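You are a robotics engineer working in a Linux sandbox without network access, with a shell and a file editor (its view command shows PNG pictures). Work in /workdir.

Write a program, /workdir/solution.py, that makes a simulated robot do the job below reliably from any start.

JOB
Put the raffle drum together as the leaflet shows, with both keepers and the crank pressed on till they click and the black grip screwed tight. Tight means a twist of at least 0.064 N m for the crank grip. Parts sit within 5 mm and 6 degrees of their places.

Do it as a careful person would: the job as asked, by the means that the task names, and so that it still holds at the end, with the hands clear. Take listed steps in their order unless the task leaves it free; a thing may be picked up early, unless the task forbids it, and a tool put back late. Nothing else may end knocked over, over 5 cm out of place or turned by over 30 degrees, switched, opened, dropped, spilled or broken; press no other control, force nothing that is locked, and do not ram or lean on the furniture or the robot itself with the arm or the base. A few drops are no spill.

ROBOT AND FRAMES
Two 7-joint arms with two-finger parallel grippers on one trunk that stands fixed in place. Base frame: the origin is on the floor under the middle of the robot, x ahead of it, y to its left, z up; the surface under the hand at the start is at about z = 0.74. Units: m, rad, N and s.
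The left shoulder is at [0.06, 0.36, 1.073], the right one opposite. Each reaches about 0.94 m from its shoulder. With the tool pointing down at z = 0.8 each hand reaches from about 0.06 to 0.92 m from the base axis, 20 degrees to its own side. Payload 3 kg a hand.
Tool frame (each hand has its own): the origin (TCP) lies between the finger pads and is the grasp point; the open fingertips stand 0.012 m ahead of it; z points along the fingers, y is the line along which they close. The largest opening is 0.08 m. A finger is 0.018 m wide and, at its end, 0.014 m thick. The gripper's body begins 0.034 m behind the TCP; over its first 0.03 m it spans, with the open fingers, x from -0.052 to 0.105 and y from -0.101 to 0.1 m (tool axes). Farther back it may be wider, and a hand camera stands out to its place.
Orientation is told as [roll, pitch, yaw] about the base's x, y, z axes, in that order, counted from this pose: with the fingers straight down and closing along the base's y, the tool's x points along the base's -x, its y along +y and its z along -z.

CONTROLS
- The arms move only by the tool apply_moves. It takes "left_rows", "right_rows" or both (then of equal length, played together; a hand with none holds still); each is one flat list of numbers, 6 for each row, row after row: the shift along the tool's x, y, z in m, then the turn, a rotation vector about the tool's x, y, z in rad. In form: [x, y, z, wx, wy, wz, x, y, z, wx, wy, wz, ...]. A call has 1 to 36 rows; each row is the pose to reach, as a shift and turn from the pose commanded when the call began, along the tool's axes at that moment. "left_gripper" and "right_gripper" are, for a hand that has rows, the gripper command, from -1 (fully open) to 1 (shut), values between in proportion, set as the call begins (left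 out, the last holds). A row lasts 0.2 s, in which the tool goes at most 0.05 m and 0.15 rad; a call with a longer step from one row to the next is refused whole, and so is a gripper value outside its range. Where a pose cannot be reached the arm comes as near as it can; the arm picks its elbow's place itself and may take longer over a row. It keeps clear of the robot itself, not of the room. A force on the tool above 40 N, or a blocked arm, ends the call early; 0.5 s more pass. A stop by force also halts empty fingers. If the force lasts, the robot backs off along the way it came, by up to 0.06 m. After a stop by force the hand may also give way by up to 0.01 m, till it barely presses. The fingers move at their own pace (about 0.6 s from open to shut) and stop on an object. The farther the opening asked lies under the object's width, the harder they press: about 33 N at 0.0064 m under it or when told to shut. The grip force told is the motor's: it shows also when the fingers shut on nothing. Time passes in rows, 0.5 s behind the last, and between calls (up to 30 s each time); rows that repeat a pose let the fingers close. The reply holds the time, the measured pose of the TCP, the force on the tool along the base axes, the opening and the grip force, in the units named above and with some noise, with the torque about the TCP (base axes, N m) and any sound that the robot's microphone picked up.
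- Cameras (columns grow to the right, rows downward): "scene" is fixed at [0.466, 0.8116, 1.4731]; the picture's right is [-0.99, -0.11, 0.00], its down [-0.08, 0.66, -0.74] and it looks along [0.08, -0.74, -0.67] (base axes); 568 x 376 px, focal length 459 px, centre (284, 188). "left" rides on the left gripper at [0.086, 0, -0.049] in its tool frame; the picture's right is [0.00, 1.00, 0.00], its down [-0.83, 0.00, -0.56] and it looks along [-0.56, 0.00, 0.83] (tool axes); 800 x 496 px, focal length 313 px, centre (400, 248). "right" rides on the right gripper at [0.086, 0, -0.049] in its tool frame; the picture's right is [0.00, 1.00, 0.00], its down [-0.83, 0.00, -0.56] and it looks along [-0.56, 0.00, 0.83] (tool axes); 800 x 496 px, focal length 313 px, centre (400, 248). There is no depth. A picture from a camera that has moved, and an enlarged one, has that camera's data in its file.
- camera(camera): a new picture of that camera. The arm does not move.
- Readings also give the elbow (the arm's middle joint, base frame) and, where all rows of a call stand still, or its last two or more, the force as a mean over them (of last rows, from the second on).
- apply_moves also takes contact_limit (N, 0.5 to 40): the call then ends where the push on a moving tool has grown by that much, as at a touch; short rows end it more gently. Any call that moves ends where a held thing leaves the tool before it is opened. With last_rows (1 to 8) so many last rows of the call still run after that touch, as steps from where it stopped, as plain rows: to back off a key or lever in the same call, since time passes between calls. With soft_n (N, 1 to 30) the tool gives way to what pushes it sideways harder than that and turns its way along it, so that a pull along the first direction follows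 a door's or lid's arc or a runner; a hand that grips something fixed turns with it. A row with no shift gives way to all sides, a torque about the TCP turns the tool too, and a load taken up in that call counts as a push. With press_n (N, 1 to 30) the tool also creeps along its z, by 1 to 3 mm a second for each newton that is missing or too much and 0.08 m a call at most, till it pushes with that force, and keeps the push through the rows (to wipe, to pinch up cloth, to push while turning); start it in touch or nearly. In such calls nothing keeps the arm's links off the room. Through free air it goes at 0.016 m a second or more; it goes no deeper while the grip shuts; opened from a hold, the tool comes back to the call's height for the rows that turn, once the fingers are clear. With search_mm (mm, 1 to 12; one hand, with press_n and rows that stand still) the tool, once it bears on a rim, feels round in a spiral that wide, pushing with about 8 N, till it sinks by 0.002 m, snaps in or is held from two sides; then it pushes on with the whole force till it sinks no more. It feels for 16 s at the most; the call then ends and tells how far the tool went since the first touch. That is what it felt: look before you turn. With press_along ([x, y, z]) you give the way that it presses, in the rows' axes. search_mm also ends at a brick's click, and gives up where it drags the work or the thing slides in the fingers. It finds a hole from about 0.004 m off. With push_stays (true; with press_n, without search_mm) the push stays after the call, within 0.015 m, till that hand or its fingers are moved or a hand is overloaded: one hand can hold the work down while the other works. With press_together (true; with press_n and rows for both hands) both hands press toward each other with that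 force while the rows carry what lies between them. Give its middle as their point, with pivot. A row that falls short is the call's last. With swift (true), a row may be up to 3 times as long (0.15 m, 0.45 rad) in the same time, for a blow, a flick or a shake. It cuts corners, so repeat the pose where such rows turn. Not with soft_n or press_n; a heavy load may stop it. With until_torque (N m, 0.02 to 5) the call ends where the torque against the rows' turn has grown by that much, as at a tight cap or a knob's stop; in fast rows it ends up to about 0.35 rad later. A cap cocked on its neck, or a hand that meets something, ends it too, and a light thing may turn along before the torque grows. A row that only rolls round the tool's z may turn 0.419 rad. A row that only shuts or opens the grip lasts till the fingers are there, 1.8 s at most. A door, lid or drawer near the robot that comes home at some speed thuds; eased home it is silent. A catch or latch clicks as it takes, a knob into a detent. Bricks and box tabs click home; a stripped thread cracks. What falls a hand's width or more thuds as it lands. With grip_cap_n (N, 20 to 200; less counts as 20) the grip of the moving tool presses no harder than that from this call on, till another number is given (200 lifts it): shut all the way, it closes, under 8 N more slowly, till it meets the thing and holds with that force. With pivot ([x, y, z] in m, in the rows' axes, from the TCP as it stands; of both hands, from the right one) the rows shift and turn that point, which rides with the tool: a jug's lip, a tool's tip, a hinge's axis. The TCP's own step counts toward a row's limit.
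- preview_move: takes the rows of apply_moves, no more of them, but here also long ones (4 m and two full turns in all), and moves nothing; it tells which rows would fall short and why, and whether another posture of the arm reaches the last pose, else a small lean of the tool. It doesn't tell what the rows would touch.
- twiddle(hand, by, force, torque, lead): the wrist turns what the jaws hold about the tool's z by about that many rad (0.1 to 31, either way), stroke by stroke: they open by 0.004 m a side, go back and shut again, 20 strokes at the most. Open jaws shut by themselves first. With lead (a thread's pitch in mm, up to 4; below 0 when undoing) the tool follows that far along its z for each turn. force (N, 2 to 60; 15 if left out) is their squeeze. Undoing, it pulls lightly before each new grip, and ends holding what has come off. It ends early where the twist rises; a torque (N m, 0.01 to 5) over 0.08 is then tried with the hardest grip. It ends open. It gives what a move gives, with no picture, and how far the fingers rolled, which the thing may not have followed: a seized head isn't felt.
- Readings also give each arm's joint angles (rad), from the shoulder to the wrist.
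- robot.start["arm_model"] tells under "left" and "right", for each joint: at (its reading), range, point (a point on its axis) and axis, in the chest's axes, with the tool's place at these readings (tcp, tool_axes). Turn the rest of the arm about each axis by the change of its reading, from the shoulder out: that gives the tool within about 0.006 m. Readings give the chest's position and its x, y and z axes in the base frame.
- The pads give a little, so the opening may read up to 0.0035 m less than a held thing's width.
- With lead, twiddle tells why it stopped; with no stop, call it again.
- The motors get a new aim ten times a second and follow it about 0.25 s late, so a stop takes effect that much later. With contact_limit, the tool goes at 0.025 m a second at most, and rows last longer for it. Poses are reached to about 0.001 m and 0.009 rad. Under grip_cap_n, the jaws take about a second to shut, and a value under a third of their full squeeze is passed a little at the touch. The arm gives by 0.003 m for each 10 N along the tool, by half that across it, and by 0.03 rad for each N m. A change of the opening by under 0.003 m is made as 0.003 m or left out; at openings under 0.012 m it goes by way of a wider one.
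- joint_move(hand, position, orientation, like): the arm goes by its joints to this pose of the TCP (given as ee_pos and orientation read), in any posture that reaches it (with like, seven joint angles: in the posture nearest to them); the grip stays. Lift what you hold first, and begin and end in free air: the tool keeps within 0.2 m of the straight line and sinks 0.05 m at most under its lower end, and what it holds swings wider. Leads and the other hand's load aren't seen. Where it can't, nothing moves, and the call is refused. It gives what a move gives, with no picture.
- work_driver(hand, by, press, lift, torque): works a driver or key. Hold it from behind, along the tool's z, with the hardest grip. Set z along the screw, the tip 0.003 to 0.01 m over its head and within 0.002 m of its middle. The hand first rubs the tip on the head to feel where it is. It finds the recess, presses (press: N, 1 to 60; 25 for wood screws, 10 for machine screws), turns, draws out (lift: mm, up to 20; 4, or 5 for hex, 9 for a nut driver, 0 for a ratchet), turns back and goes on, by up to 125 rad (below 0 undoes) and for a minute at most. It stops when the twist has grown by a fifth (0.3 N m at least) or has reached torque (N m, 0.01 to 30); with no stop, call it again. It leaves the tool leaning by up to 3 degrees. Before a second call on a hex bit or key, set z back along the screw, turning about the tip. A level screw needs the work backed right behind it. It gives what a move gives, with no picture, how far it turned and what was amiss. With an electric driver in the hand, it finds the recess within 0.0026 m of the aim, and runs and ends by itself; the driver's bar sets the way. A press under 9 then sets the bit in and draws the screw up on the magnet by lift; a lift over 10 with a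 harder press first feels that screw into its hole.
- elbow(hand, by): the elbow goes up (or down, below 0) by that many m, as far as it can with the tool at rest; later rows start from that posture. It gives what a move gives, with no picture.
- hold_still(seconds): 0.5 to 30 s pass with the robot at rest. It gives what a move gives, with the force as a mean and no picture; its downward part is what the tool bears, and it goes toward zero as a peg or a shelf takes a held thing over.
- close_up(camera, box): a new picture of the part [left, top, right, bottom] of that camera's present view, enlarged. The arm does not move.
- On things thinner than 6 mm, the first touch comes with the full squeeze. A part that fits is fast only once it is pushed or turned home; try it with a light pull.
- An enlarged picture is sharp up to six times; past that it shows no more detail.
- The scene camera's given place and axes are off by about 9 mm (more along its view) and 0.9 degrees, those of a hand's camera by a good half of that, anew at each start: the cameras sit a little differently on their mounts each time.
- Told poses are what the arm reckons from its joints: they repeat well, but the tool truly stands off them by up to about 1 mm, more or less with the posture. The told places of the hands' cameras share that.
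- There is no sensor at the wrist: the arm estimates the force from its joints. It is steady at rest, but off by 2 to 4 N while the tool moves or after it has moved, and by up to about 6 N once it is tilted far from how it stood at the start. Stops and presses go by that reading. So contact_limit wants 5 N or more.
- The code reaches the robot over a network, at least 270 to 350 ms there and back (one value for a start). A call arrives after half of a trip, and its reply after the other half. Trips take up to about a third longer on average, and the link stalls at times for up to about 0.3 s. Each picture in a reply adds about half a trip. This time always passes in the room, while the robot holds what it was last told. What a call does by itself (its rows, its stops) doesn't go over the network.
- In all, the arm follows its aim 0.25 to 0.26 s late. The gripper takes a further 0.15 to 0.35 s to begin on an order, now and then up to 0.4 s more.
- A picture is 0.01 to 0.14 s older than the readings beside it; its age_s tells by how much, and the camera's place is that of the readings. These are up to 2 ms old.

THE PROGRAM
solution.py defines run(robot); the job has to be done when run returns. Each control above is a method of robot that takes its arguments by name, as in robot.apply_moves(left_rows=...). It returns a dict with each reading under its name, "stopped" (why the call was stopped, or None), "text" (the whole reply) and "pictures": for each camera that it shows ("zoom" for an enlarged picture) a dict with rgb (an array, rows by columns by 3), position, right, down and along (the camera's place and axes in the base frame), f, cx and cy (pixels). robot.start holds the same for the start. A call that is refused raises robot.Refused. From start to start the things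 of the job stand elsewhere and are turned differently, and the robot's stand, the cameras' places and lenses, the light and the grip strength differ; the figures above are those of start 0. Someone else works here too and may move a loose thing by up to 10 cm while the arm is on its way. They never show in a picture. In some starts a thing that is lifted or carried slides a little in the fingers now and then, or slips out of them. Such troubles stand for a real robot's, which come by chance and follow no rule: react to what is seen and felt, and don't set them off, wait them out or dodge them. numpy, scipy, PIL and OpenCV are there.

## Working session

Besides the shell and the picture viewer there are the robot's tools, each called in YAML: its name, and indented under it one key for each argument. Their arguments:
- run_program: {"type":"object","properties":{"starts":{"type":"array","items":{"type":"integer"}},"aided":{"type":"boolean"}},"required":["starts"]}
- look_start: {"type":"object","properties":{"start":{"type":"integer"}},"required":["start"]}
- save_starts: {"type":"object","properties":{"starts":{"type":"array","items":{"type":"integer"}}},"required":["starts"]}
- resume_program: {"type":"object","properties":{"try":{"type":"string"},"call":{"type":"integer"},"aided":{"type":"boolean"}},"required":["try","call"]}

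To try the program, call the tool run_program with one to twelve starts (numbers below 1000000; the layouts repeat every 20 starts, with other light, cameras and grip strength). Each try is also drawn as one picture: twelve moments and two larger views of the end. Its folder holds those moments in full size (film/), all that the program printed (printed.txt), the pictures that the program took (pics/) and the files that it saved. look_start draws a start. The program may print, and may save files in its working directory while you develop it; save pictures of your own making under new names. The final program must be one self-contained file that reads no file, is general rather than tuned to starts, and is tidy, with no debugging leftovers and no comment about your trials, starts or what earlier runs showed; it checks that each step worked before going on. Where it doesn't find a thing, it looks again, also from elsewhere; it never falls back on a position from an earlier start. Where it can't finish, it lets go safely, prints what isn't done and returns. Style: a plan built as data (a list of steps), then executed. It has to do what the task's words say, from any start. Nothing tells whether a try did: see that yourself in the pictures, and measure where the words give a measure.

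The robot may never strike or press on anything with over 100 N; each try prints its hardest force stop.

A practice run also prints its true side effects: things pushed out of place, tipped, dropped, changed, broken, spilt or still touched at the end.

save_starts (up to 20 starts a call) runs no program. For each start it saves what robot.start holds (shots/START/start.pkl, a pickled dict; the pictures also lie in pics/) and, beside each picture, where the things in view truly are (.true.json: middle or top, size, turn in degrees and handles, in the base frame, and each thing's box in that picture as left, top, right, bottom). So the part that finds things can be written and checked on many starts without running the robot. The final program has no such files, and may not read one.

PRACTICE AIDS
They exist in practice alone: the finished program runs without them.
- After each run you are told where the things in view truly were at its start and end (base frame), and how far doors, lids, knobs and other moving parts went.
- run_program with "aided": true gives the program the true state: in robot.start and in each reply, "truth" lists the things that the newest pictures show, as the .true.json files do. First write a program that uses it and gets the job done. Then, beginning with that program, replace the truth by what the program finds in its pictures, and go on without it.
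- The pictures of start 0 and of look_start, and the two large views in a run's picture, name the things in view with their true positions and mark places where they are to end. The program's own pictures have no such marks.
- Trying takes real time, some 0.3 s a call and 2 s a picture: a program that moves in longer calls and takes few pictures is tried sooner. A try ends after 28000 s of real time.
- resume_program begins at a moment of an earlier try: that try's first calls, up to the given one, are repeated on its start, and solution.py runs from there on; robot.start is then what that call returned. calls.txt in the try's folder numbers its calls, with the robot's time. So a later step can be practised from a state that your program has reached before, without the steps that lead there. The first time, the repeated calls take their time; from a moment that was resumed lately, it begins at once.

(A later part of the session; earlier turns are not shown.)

View /workdir/pics/sc0.png

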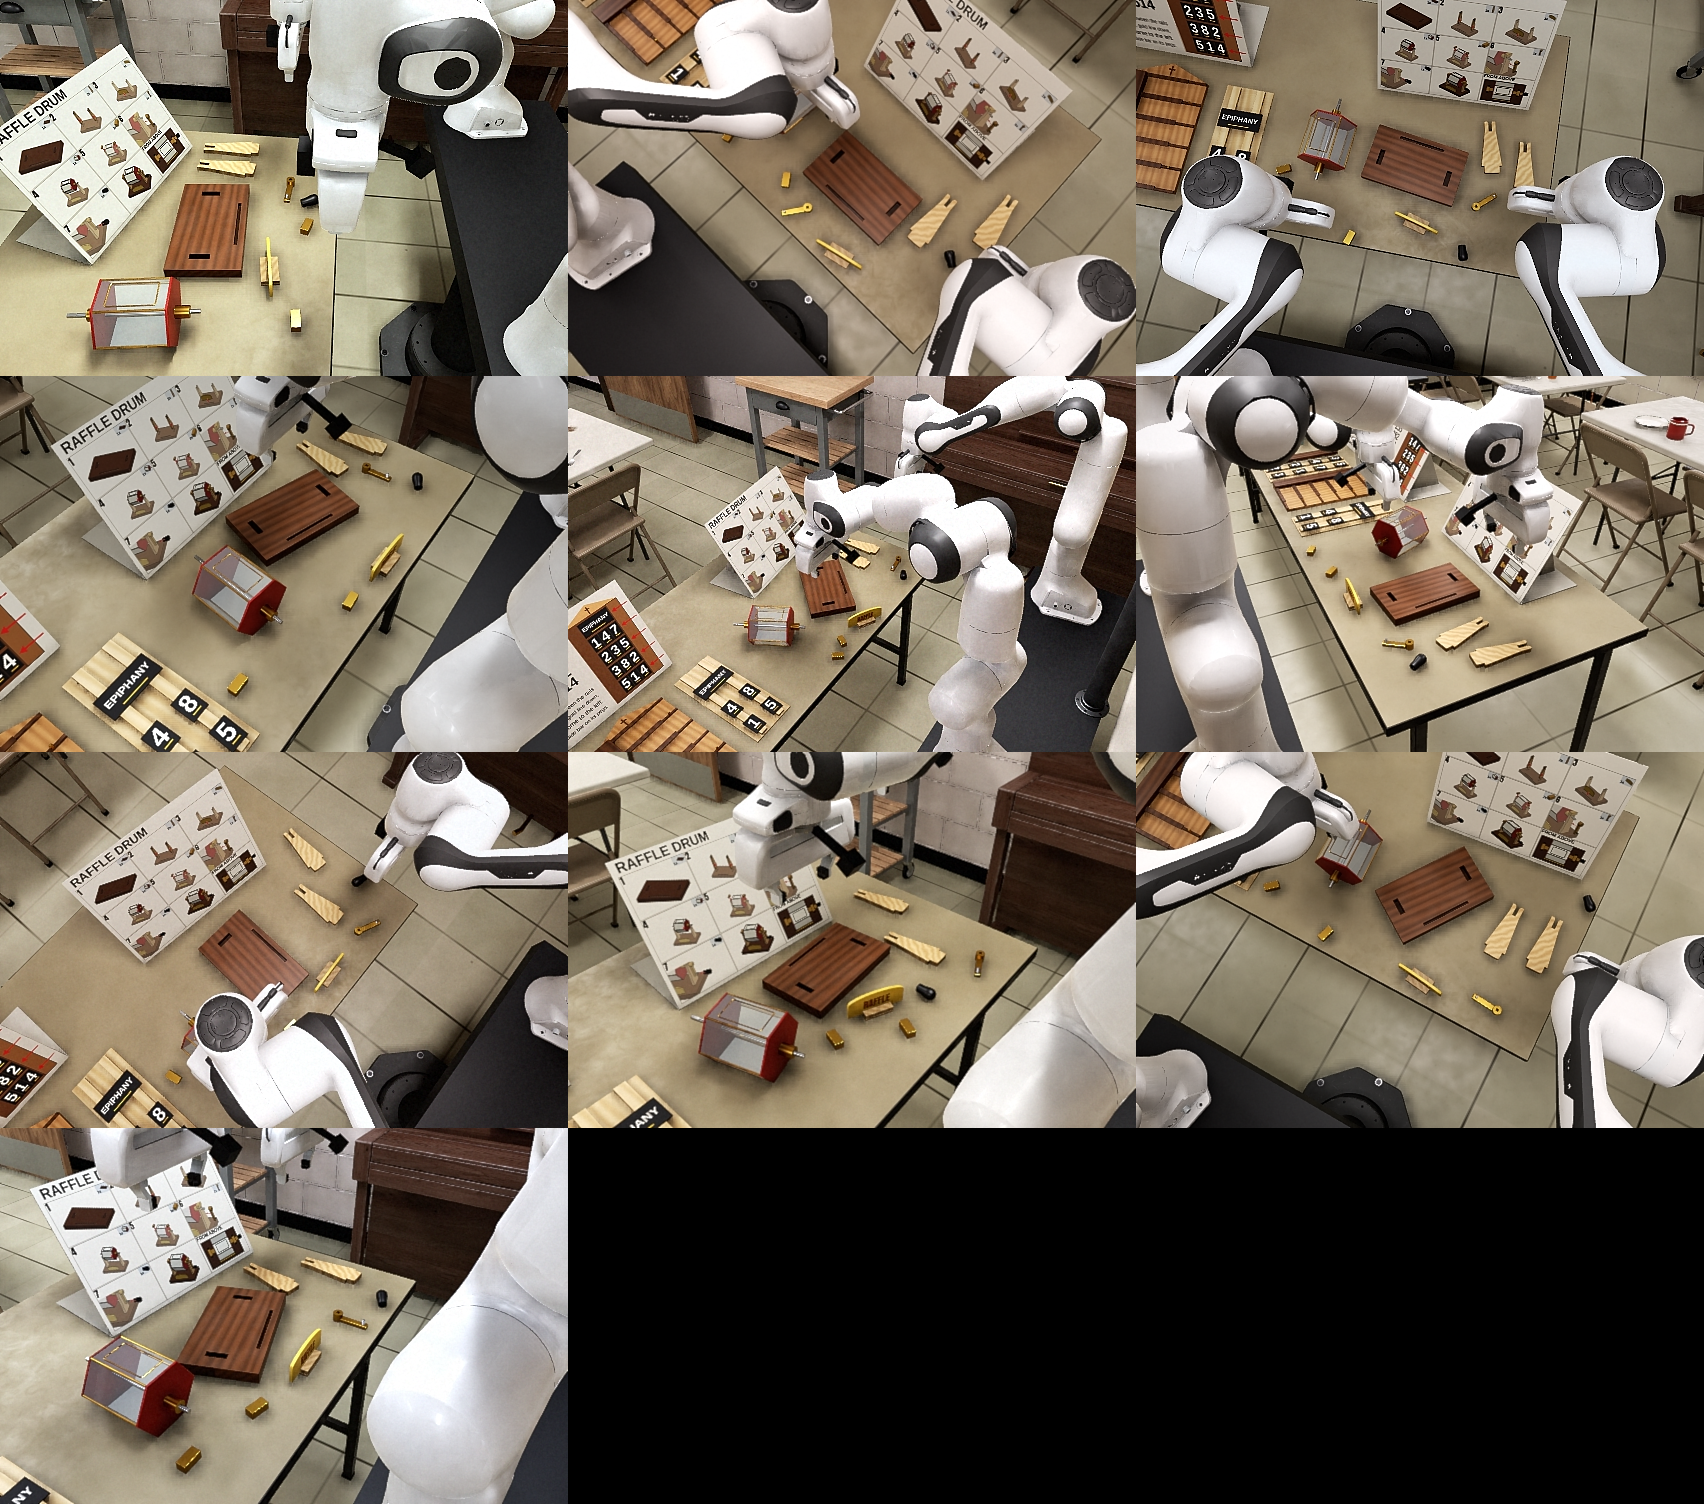

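View /workdir/pics/sc1.png

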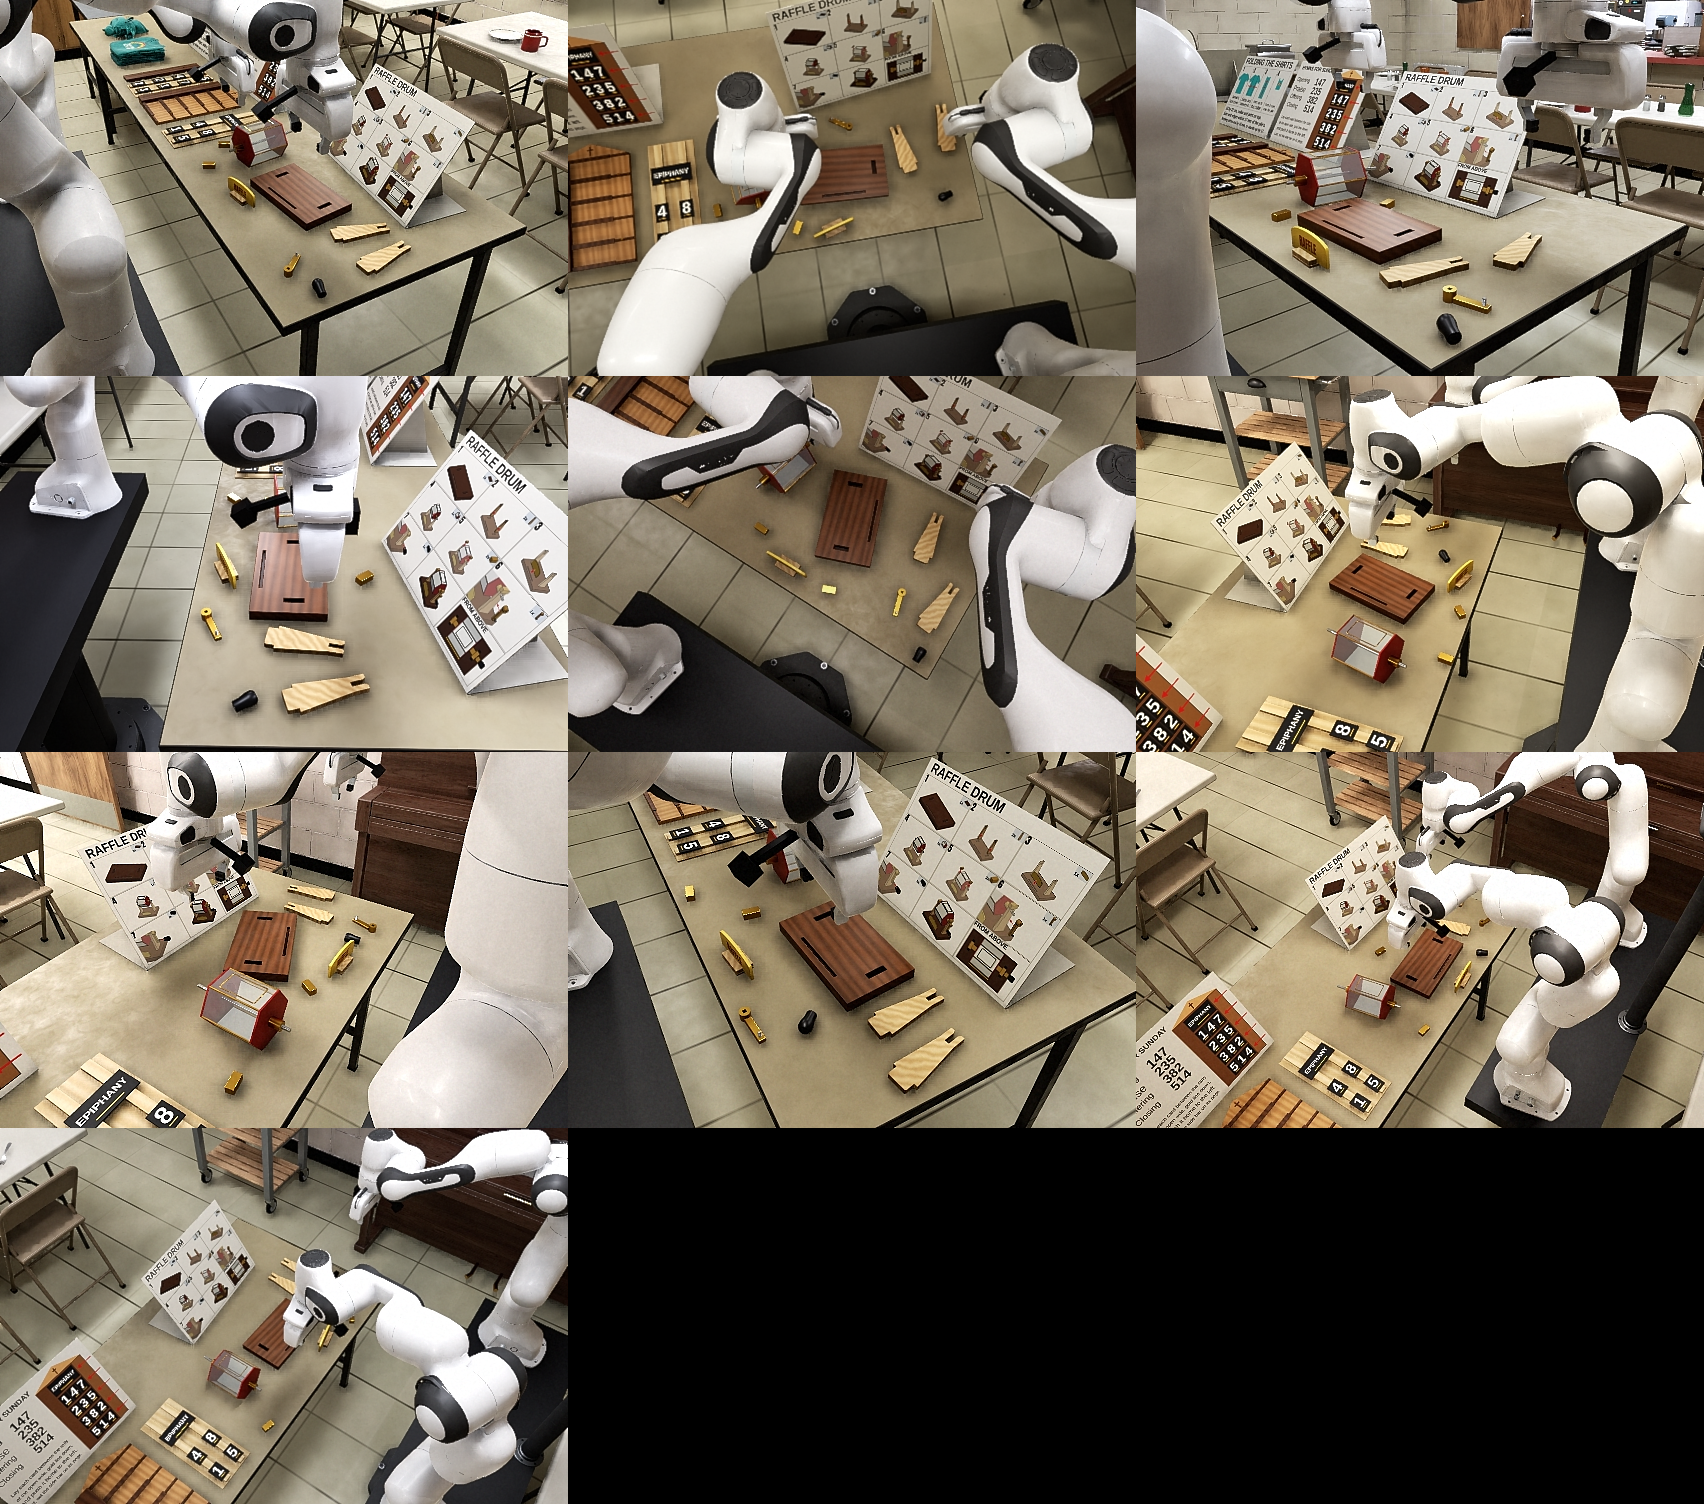

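```bash
cd /workdir; mkdir -p dev; cat > dev/lib0.py <<'E'
import numpy as np, pickle
from scipy.spatial.transform import Rotation as Rot
R0=np.diag([-1.,1.,-1.])
def unit(v):
    v=np.asarray(v,float); return v/np.linalg.norm(v)
def frame(z,x=None,y=None):
    z=unit(z)
    if x is not None:
        y=unit(np.cross(z,x)); x=np.cross(y,z)
    else:
        x=unit(np.cross(y,z)); y=np.cross(z,x)
    return np.c_[x,y,z]
CAMP=np.array([0.086,0,-0.049]); CAMR=np.c_[[0,1,0],[-0.8268,0,-0.5625],[-0.5625,0,0.8268]]
def cam_to_tool(pos,look,down):
    z=unit(np.asarray(look)-pos); x=unit(np.cross(down,z)); y=np.cross(z,x)
    R=np.c_[x,y,z]@CAMR.T
    return np.asarray(pos)-R@CAMP,R
class Bot:
    def __init__(s,robot):
        s.r=robot; s.last=robot.start
    def pose(s,h):
        return np.array(s.last[h+'_ee_pos']),Rot.from_euler('xyz',s.last[h+'_orientation']).as_matrix()@R0
    def move(s,h,p,R,grip=None,step=0.045,**kw):
        p0,Ra=s.pose(h)
        d=Ra.T@(np.asarray(p)-p0); w=Rot.from_matrix(Ra.T@R).as_rotvec()
        n=int(max(1,np.ceil(np.linalg.norm(d)/step),np.ceil(np.linalg.norm(w)/0.14)))
        rows=np.concatenate([np.r_[d,w]*(i+1)/n for i in range(n)]).tolist()
        a={h+'_rows':rows}
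        if grip is not None: a[h+'_gripper']=grip
        s.last=s.r.apply_moves(**a,**kw)
        p1,R1=s.pose(h)
        print('move',h,np.round(p,4),'err',np.round(p1-p,4),np.round(Rot.from_matrix(R1.T@R).magnitude(),4),s.last['stopped'],s.last[h+'_ft_force'],list(s.last['pictures']))
        return s.last
    def jm(s,h,p,R,**kw):
        s.last=s.r.joint_move(hand=h,position=list(map(float,p)),orientation=Rot.from_matrix(R@R0).as_euler('xyz').tolist(),**kw)
        print('jm',s.last['text'])
E
cat dev/lib0.py > solution.py; cat >> solution.py <<'E'
def run(robot):
    b=Bot(robot)
    print(robot.start.get('truth'))
    p,R=cam_to_tool(np.array([0.66,0.12,1.08]),[0.93,0.12,0.87],[0,0,1])
    r=b.move('right',p,R)
    print(r['text']); print(r.keys())
    r=robot.camera(camera='right'); print(r['text']); print(r.get('truth'))
    for box in [[200,60,600,440],[200,60,400,250],[400,60,600,250],[200,250,400,440],[400,250,600,440]]:
        r=robot.close_up(camera='right',box=box); print(r['text']); print({k:(v if k!='rgb' else v.shape) for k,v in r['pictures']['zoom'].items()})
E
```

```text
(no output)
```

run_program:
  starts: [0]
  aided: true

```text
start 0: the program ran to its end; ended at 6 s after 7 calls; force stops 0; side effects: none; picture: runs/002_start0/film.png
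truly, at the start (base frame, m): raffle base middle [0.691, 0.147, 0.753], turned -84.0 degrees; forked post middle [0.702, -0.063, 0.746], turned -2.0 degrees; forked post middle [0.704, -0.141, 0.746], turned 4.0 degrees; ticket drum middle [0.76, 0.396, 0.795], turned -171.0 degrees; raffle sign middle [0.552, 0.244, 0.768], turned -79.0 degrees; brass keeper middle [0.488, 0.117, 0.748], turned -15.0 degrees; brass keeper middle [0.49, 0.349, 0.748], turned 8.0 degrees; drum crank middle [0.539, 0.004, 0.75], turned 87.0 degrees; crank grip middle [0.487, 0.04, 0.752], turned 25.0 degrees; sign rest middle [0.552, 0.244, 0.747], turned -79.0 degrees; number card middle [0.506, 0.601, 0.754], turned -92.0 degrees; number card middle [0.588, 0.601, 0.754], turned -89.0 degrees; number card middle [0.506, 0.669, 0.754], turned -90.0 degrees
truly, at the end (base frame, m): raffle base middle [0.691, 0.147, 0.753], turned -84.0 degrees; forked post middle [0.702, -0.063, 0.746], turned -2.0 degrees; forked post middle [0.704, -0.141, 0.746], turned 4.0 degrees; ticket drum middle [0.76, 0.396, 0.795], turned -171.0 degrees; raffle sign middle [0.552, 0.244, 0.768], turned -79.0 degrees; brass keeper middle [0.488, 0.117, 0.748], turned -15.0 degrees; brass keeper middle [0.49, 0.349, 0.748], turned 8.0 degrees; drum crank middle [0.539, 0.004, 0.75], turned 87.0 degrees; crank grip middle [0.487, 0.04, 0.752], turned 25.0 degrees; leaflet middle [0.951, 0.041, 0.873], turned -103.0 degrees; sign rest middle [0.552, 0.244, 0.747], turned -79.0 degrees; number card middle [0.506, 0.601, 0.754], turned -92.0 degrees; number card middle [0.588, 0.601, 0.754], turned -89.0 degrees; number card middle [0.506, 0.669, 0.754], turned -90.0 degrees
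}, {'name': 'drum crank', 'centre': [0.539, 0.004, 0.75], 'size': [0.074, 0.02, 0.02], 'yaw': 87.0, 'tilt': 0, 'foot_top_z': [0.74, 0.76]}, {'name': 'crank grip', 'centre': [0.487, 0.04, 0.752], 'size': [0.025, 0.025, 0.04], 'yaw': 25.0, 'tilt': 84, 'foot_top_z': [0.738, 0.767]}, {'name': 'leaflet', 'centre': [0.951, 0.041, 0.873], 'size': [0.42, 0.193, 0.265], 'yaw': -103.0, 'tilt': 0, 'foot_top_z': [0.74, 1.005]}, {'name': 'sign rest', 'centre': [0.552, 0.244, 0.747], 'size': [0.06, 0.036, 0.014], 'yaw': -79.0, 'tilt': 0, 'foot_top_z': [0.74, 0.754]}, {'name': 'number card', 'centre': [0.506, 0.601, 0.754], 'size': [0.038, 0.052, 0.003], 'yaw': -92.0, 'tilt': 0, 'foot_top_z': [0.753, 0.756]}, {'name': 'number card', 'centre': [0.588, 0.601, 0.754], 'size': [0.038, 0.052, 0.003], 'yaw': -89.0, 'tilt': 0, 'foot_top_z': [0.753, 0.756]}, {'name': 'number card', 'centre': [0.506, 0.669, 0.754], 'size': [0.038, 0.052, 0.003], 'yaw': -90.0, 'tilt': 0, 'foot_top_z': [0.753, 0.756]}]
1.31 times; it has an f, cx and cy of its own
{'position': array([0.6526, 0.1113, 1.0794]), 'right': array([-4.2e-03,  1.0e+00, -4.0e-04]), 'down': array([0.6202, 0.0029, 0.7844]), 'along': array([ 0.7844,  0.0031, -0.6202]), 'f': 409.0, 'cx': 400.0, 'cy': 245.4, 'age_s': 0.054, 'rgb': (496, 800, 3)}
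2.61 times; it has an f, cx and cy of its own
{'position': array([0.6526, 0.1113, 1.0794]), 'right': array([-4.2e-03,  1.0e+00, -4.0e-04]), 'down': array([0.6202, 0.0029, 0.7844]), 'along': array([ 0.7844,  0.0031, -0.6202]), 'f': 818.0, 'cx': 661.1, 'cy': 490.8, 'age_s': 0.032, 'rgb': (496, 800, 3)}
2.61 times; it has an f, cx and cy of its own
{'position': array([0.6526, 0.1113, 1.0793]), 'right': array([-4.2e-03,  1.0e+00, -4.0e-04]), 'down': array([0.6203, 0.0029, 0.7844]), 'along': array([ 0.7844,  0.0031, -0.6203]), 'f': 818.0, 'cx': 138.9, 'cy': 490.8, 'age_s': 0.043, 'rgb': (496, 800, 3)}
2.61 times; it has an f, cx and cy of its own
{'position': array([0.6526, 0.1113, 1.0793]), 'right': array([-4.2e-03,  1.0e+00, -4.0e-04]), 'down': array([0.6202, 0.0029, 0.7844]), 'along': array([ 0.7844,  0.0031, -0.6202]), 'f': 818.0, 'cx': 661.1, 'cy': -5.2, 'age_s': 0.041, 'rgb': (496, 800, 3)}
2.61 times; it has an f, cx and cy of its own
{'position': array([0.6526, 0.1113, 1.0793]), 'right': array([-4.2e-03,  1.0e+00, -4.0e-04]), 'down': array([0.6202, 0.0029, 0.7844]), 'along': array([ 0.7844,  0.0031, -0.6202]), 'f': 818.0, 'cx': 138.9, 'cy': -5.2, 'age_s': 0.046, 'rgb': (496, 800, 3)}
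```

```bash
cd /workdir; ls -R runs/002_start0; cat runs/002_start0/calls.txt; cut -c1-400 runs/002_start0/printed.txt; python3 -c "
from PIL import Image
import glob
fs=sorted(glob.glob('runs/002_start0/pics/*zoom.png'))
im=Image.new('RGB',(1600,992))
for i,f in enumerate(fs[1:]):
    im.paste(Image.open(f),((i%2)*800,(i//2)*496))
im.rotate(180).save('pics/leaf.png')
"
```

```text
runs/002_start0:
calls.txt
film
film.png
pics
printed.txt
solution.py

runs/002_start0/film:
00_0s.png
01_0s.png
02_0s.png
03_5s.png
04_5s.png
05_5s.png
06_5s.png
07_5s.png
08_5s.png
09_6s.png
10_6s.png
11_6s.png

runs/002_start0/pics:
000_left.json
000_left.png
000_right.json
000_right.png
000_scene.json
000_scene.png
002_right.json
002_right.png
003_zoom.json
003_zoom.png
004_zoom.json
004_zoom.png
005_zoom.json
005_zoom.png
006_zoom.json
006_zoom.png
008_zoom.json
008_zoom.png
1 2.7 s apply_moves
2 3.2 s camera
3 3.7 s close_up
4 4.2 s close_up
5 4.7 s close_up
6 5.2 s close_up
7 5.7 s close_up
[{'name': 'raffle base', 'centre': [0.691, 0.147, 0.753], 'size': [0.25, 0.15, 0.026], 'yaw': -84.0, 'tilt': 0, 'foot_top_z': [0.74, 0.766]}, {'name': 'forked post', 'centre': [0.702, -0.063, 0.746], 'size': [0.012, 0.054, 0.143], 'yaw': -2.0, 'tilt': 90, 'foot_top_z': [0.74, 0.752]}, {'name': 'forked post', 'centre': [0.704, -0.141, 0.746], 'size': [0.012, 0.054, 0.143], 'yaw': 4.0, 'tilt': 90, '
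move right [0.7569 0.12   1.0598] err [-0.0067 -0.0076 -0.0016] 0.0093 None [-0.9, -2.2, -1.5] []
clock: 2.7
left_ee_pos: [0.4412, 0.3615, 1.0648]
left_orientation: [0.0, 0.0, 0.0]
left_ft_force: [-0.4, -0.7, 0.0]
left_torque: [-0.01, 0.01, -0.02]
left_width: 0.0801
left_finger_force: 0.2
left_joint angles: [0.021, -0.508, -0.024, 2.594, -0.014, 1.054, 0.007]
left_elbow: [-0.0221, 0.364, 1.389]
right_ee_pos: [0.7502, 0.1124, 1.0582]
right_orientation: [0.0, -0.304, 0.004]
right_ft_force: [-0.9, -2.2, -1.5]
right_torque: [0.08, -0.14, 0.14]
right_width: 0.0801
right_finger_force: 0.1
right_joint angles: [0.618, 1.044, 0.063, 0.548, -0.243, 1.309, 0.674]
right_elbow: [0.3131, -0.173, 1.1612]
right hand out of reach, approached as far as the arm can: row 8 (row 8: the arm is stretched; short by 0.01 m and 0.0 rad)
right joints allow a turn about the tool's z of: [1.396, -4.363]
chest position: [0.0002, -0.0001, 1.073]
chest axes: [[1.0, 0.0001, 0.0], [-0.0001, 1.0, 0.0001], [0.0, -0.0001, 1.0]]
dict_keys(['stopped', 'text', 'clock', 'left_ee_pos', 'left_orientation', 'left_ft_force', 'left_torque', 'left_width', 'left_finger_force', 'left_joint angles', 'left_elbow', 'right_ee_pos', 'right_orientation', 'right_ft_force', 'right_torque', 'right_width', 'right_finger_force', 'right_joint angles', 'right_elbow', 'right hand out of reach, approached as far as the arm can', "right joints allo
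taken
[{'name': 'raffle base', 'centre': [0.691, 0.147, 0.753], 'size': [0.25, 0.15, 0.026], 'yaw': -84.0, 'tilt': 0, 'foot_top_z': [0.74, 0.766]}, {'name': 'forked post', 'centre': [0.702, -0.063, 0.746], 'size': [0.012, 0.054, 0.143], 'yaw': -2.0, 'tilt': 90, 'foot_top_z': [0.74, 0.752]}, {'name': 'forked post', 'centre': [0.704, -0.141, 0.746], 'size': [0.012, 0.054, 0.143], 'yaw': 4.0, 'tilt': 90, '
1.31 times; it has an f, cx and cy of its own
{'position': array([0.6526, 0.1113, 1.0794]), 'right': array([-4.2e-03,  1.0e+00, -4.0e-04]), 'down': array([0.6202, 0.0029, 0.7844]), 'along': array([ 0.7844,  0.0031, -0.6202]), 'f': 409.0, 'cx': 400.0, 'cy': 245.4, 'age_s': 0.054, 'rgb': (496, 800, 3)}
2.61 times; it has an f, cx and cy of its own
{'position': array([0.6526, 0.1113, 1.0794]), 'right': array([-4.2e-03,  1.0e+00, -4.0e-04]), 'down': array([0.6202, 0.0029, 0.7844]), 'along': array([ 0.7844,  0.0031, -0.6202]), 'f': 818.0, 'cx': 661.1, 'cy': 490.8, 'age_s': 0.032, 'rgb': (496, 800, 3)}
2.61 times; it has an f, cx and cy of its own
{'position': array([0.6526, 0.1113, 1.0793]), 'right': array([-4.2e-03,  1.0e+00, -4.0e-04]), 'down': array([0.6203, 0.0029, 0.7844]), 'along': array([ 0.7844,  0.0031, -0.6203]), 'f': 818.0, 'cx': 138.9, 'cy': 490.8, 'age_s': 0.043, 'rgb': (496, 800, 3)}
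2.61 times; it has an f, cx and cy of its own
{'position': array([0.6526, 0.1113, 1.0793]), 'right': array([-4.2e-03,  1.0e+00, -4.0e-04]), 'down': array([0.6202, 0.0029, 0.7844]), 'along': array([ 0.7844,  0.0031, -0.6202]), 'f': 818.0, 'cx': 661.1, 'cy': -5.2, 'age_s': 0.041, 'rgb': (496, 800, 3)}
2.61 times; it has an f, cx and cy of its own
{'position': array([0.6526, 0.1113, 1.0793]), 'right': array([-4.2e-03,  1.0e+00, -4.0e-04]), 'down': array([0.6202, 0.0029, 0.7844]), 'along': array([ 0.7844,  0.0031, -0.6202]), 'f': 818.0, 'cx': 138.9, 'cy': -5.2, 'age_s': 0.046, 'rgb': (496, 800, 3)}
```

View /workdir/pics/leaf.png

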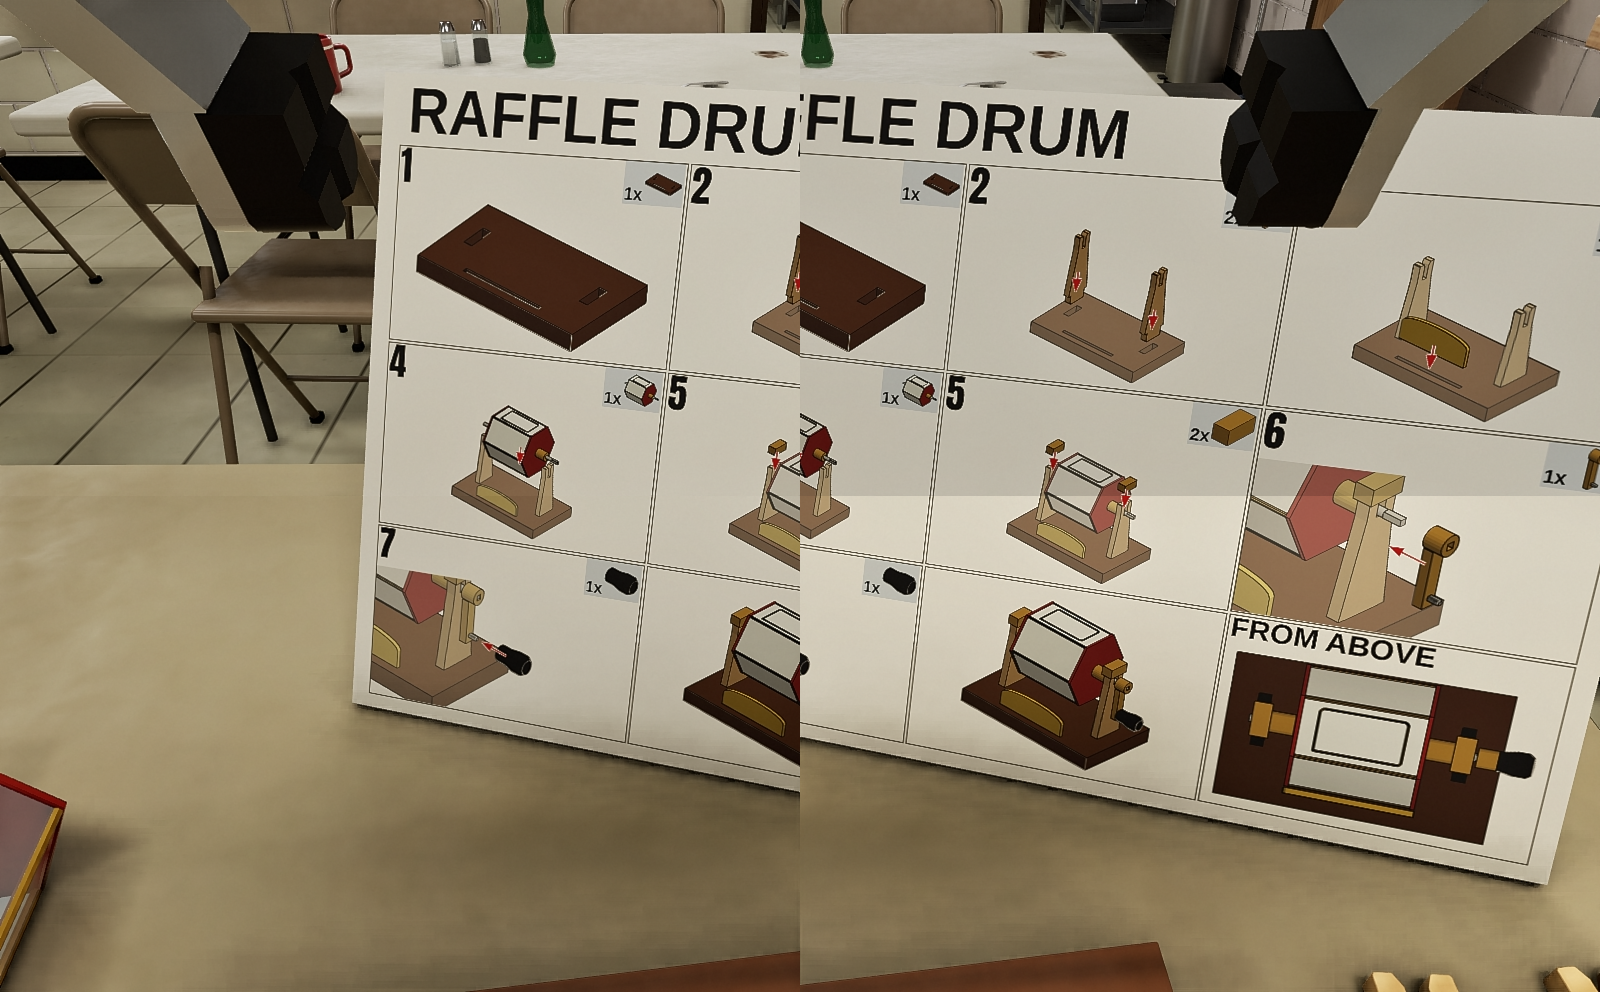

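View /workdir/runs/002_start0/film.png

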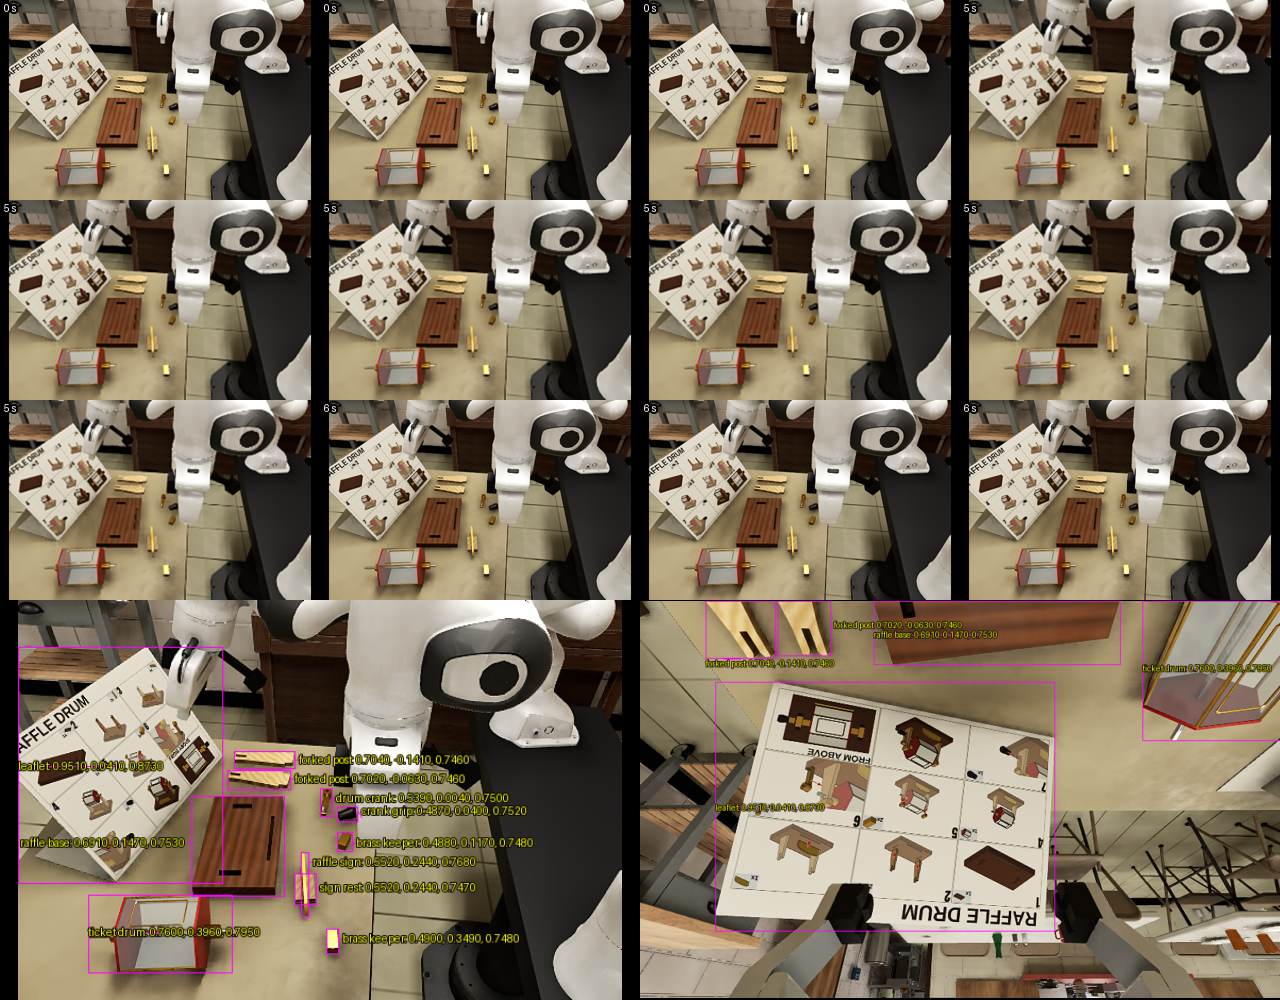

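```bash
cd /workdir; cat >> dev/lib0.py <<'E'
    def shot(s,h,name,target=None,zoom=1):
        if zoom==1:
            pic=s.r.camera(camera=h)['pictures'][h]
        else:
            p,R=s.pose(h); q=(R@CAMR).T@(np.asarray(target)-p-R@CAMP)
            u,v=400+313.4*q[0]/q[2],248+313.4*q[1]/q[2]
            w,hh=400/zoom,248/zoom
            u=np.clip(u,w,800-w); v=np.clip(v,hh,496-hh)
            pic=s.r.close_up(camera=h,box=[float(x) for x in (u-w,v-hh,u+w,v+hh)])['pictures']['zoom']
        pic=dict(pic); pic['tool']=s.pose(h); pic['width']=s.last[h+'_width']
        pickle.dump(pic,open(name+'.pkl','wb'))
        from PIL import Image
        Image.fromarray(pic['rgb']).save(name+'.png')
E
cat dev/lib0.py > solution.py; cat >> solution.py <<'E'
def run(robot):
    b=Bot(robot)
    def view(h,name,pos,look,down,zoom):
        p,R=cam_to_tool(np.array(pos),look,down)
        b.move(h,p,R); b.shot(h,name,look,zoom)
    view('right','leaf',[0.66,0.08,1.06],[0.93,0.04,0.85],[0,0,1],1)
    n=np.array([np.cos(np.radians(-103)),np.sin(np.radians(-103)),0]); back=np.array([-n[1],n[0],0])
    for i in range(3):
        for j in range(3):
            t=np.array([0.951,0.041,0.74])+n*(j-1)*0.133+back*(-0.095)+(back*0.17+np.array([0,0,0.265]))*(0.72-0.28*i)
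            b.shot('right',f'leaf{i}{j}',t,4.5)
    view('right','post_top',[0.68,-0.10,0.96],[0.70,-0.10,0.746],[1,0,0],2)
    view('right','post_side',[0.56,-0.10,0.87],[0.68,-0.10,0.746],[0,0,1],2)
    view('right','base_top',[0.66,0.10,1.0],[0.69,0.147,0.766],[1,0,0],1.8)
    view('right','crank_top',[0.53,0.004,0.92],[0.539,0.004,0.75],[1,0,0],4)
    view('right','grip_top',[0.48,0.04,0.92],[0.487,0.04,0.75],[1,0,0],5)
    view('right','crank_side',[0.40,0.004,0.83],[0.539,0.004,0.75],[0,0,1],4)
    b.shot('right','grip_side',[0.487,0.04,0.752],4)
    b.move('right',[0.5,-0.2,1.0],R0)
    view('left','keeper_top',[0.48,0.349,0.92],[0.49,0.349,0.75],[1,0,0],5)
    view('left','keeper_side',[0.38,0.349,0.82],[0.49,0.349,0.75],[0,0,1],5)
    view('left','sign_side',[0.40,0.22,0.86],[0.552,0.244,0.768],[0,0,1],3)
    view('left','sign_top',[0.54,0.244,0.96],[0.552,0.244,0.768],[1,0,0],3)
    view('left','drum_front',[0.52,0.36,0.90],[0.68,0.385,0.795],[0,0,1],2)
    b.shot('left','drum_front_z',[0.66,0.38,0.795],6)
    view('left','drum_top0',[0.62,0.38,1.02],[0.66,0.38,0.795],[1,0,0],5)
    view('left','drum_top',[0.74,0.396,1.05],[0.76,0.396,0.795],[1,0,0],1.5)
    b.shot('left','drum_top_far',[0.85,0.41,0.795],5)
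E
```

```text
(no output)
```

run_program:
  starts: [0]
  aided: true

```text
start 0: the program ran to its end; ended at 53 s after 41 calls; force stops 0; side effects: none; picture: runs/003_start0/film.png
truly, at the start (base frame, m): raffle base middle [0.691, 0.147, 0.753], turned -84.0 degrees; forked post middle [0.702, -0.063, 0.746], turned -2.0 degrees; forked post middle [0.704, -0.141, 0.746], turned 4.0 degrees; ticket drum middle [0.76, 0.396, 0.795], turned -171.0 degrees; raffle sign middle [0.552, 0.244, 0.768], turned -79.0 degrees; brass keeper middle [0.488, 0.117, 0.748], turned -15.0 degrees; brass keeper middle [0.49, 0.349, 0.748], turned 8.0 degrees; drum crank middle [0.539, 0.004, 0.75], turned 87.0 degrees; crank grip middle [0.487, 0.04, 0.752], turned 25.0 degrees; sign rest middle [0.552, 0.244, 0.747], turned -79.0 degrees; number card middle [0.506, 0.601, 0.754], turned -92.0 degrees; number card middle [0.588, 0.601, 0.754], turned -89.0 degrees; number card middle [0.506, 0.669, 0.754], turned -90.0 degrees
truly, at the end (base frame, m): raffle base middle [0.691, 0.147, 0.753], turned -84.0 degrees; forked post middle [0.702, -0.063, 0.746], turned -2.0 degrees; forked post middle [0.704, -0.141, 0.746], turned 4.0 degrees; ticket drum middle [0.76, 0.396, 0.795], turned -171.0 degrees; raffle sign middle [0.552, 0.244, 0.768], turned -79.0 degrees; brass keeper middle [0.488, 0.117, 0.748], turned -15.0 degrees; brass keeper middle [0.459, 0.28, 0.748], turned 8.0 degrees; drum crank middle [0.539, 0.004, 0.75], turned 87.0 degrees; crank grip middle [0.487, 0.04, 0.752], turned 25.0 degrees; heading card middle [0.695, 0.635, 0.754], turned -89.0 degrees; sign rest middle [0.552, 0.244, 0.747], turned -79.0 degrees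; number card middle [0.588, 0.601, 0.754], turned -89.0 degrees; card rest middle [0.629, 0.635, 0.746], turned -90.0 degrees; number card middle [0.588, 0.669, 0.754], turned -88.0 degrees; number card middle [0.506, 0.601, 0.754], turned -92.0 degrees; leaflet middle [0.951, 0.041, 0.873], turned -103.0 degrees
move right [0.756  0.0658 1.0403] err [-0.0007  0.0004 -0.    ] 0.0043 None [0.6, -2.2, -0.8] []
move right [ 0.7316 -0.1     0.8755] err [0.0044 0.0309 0.0311] 0.1663 None [0.0, -3.1, -0.8] []
move right [ 0.6531 -0.1     0.8364] err [-0.0003  0.0002  0.0008] 0.0031 None [0.8, -1.5, 0.2] []
move right [0.7143 0.1163 0.9189] err [-0.0165 -0.0546 -0.0207] 0.1665 None [-0.2, -2.3, -0.4] []
move right [0.5782 0.004  0.8335] err [ 0.0001  0.0001 -0.0003] 0.0096 None [0.5, -2.3, -0.9] []
move right [0.5272 0.04   0.833 ] err [0.0002 0.     0.    ] 0.0072 None [1.0, -3.3, -0.9] []
move right [0.4988 0.004  0.8234] err [ 0.0003 -0.0004  0.0005] 0.0078 None [0.4, -0.1, 0.7] []
move right [ 0.5 -0.2  1. ] err [-0.0008  0.0008 -0.0002] 0.0022 None [1.7, -0.4, -0.9] []
move left [0.5287 0.349  0.8338] err [-0.0003  0.0004  0.0008] 0.0011 None [0.4, -2.2, -1.0] []
move left [0.4784 0.349  0.809 ] err [ 0.0004  0.     -0.001 ] 0.0026 None [-2.1, -0.8, -1.0] []
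move left [0.4974 0.2354 0.8518] err [-0.0005 -0.0008  0.0003] 0.0059 None [-1.0, 0.1, -2.1] []
move left [0.589 0.244 0.874] err [-0.0003  0.0003 -0.0004] 0.005 None [-0.4, -2.3, 0.4] []
move left [0.6171 0.3752 0.8882] err [ 0.0005 -0.0006 -0.0005] 0.0059 None [0.2, -2.5, 1.5] []
move left [0.6784 0.38   0.9401] err [ 0.0006  0.0009 -0.0005] 0.0029 None [-0.1, -0.9, -0.2] []
move left [0.7904 0.396  0.9648] err [-0.0389 -0.0043 -0.0085] 0.0342 None [-0.6, -2.5, 0.3] []
```

```bash
cd /workdir; cat > dev/mont.py <<'E'
import sys
from PIL import Image, ImageDraw
# usage: mont.py out cols scale rot files...
out,cols,scale,rot=sys.argv[1],int(sys.argv[2]),float(sys.argv[3]),int(sys.argv[4]); fs=sys.argv[5:]
ims=[Image.open(f).convert('RGB').rotate(rot) for f in fs]
w=int(max(i.width for i in ims)*scale); h=int(max(i.height for i in ims)*scale)
im=Image.new('RGB',(w*cols,h*((len(fs)+cols-1)//cols)))
d=ImageDraw.Draw(im)
for k,(i,f) in enumerate(zip(ims,fs)):
    im.paste(i.resize((int(i.width*scale),int(i.height*scale)),Image.LANCZOS),((k%cols)*w,(k//cols)*h))
    d.text(((k%cols)*w+3,(k//cols)*h+3),'/'.join(f.split('/')[-3:]).replace('runs/','')[-48:],fill=(0,255,255))
im.save(out)
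E
cd runs/003_start0; ls; python3 ../../dev/mont.py ../../pics/a.png 2 1 180 leaf10.png leaf11.png leaf12.png leaf20.png leaf21.png leaf22.png;  python3 ../../dev/mont.py ../../pics/b.png 2 1 180 post_top.png post_side.png base_top.png crank_top.png crank_side.png grip_top.png grip_side.png sign_side.png; python3 ../../dev/mont.py ../../pics/c.png 2 1 180 sign_top.png drum_front.png drum_front_z.png drum_top0.png drum_top.png drum_top_far.png
```

```text
base_top.pkl
base_top.png
calls.txt
crank_side.pkl
crank_side.png
crank_top.pkl
crank_top.png
drum_front.pkl
drum_front.png
drum_front_z.pkl
drum_front_z.png
drum_top.pkl
drum_top.png
drum_top0.pkl
drum_top0.png
drum_top_far.pkl
drum_top_far.png
film
film.png
grip_side.pkl
grip_side.png
grip_top.pkl
grip_top.png
keeper_side.pkl
keeper_side.png
keeper_top.pkl
keeper_top.png
leaf.pkl
leaf.png
leaf00.pkl
leaf00.png
leaf01.pkl
leaf01.png
leaf02.pkl
leaf02.png
leaf10.pkl
leaf10.png
leaf11.pkl
leaf11.png
leaf12.pkl
leaf12.png
leaf20.pkl
leaf20.png
leaf21.pkl
leaf21.png
leaf22.pkl
leaf22.png
pics
post_side.pkl
post_side.png
post_top.pkl
post_top.png
printed.txt
sign_side.pkl
sign_side.png
sign_top.pkl
sign_top.png
solution.py
```

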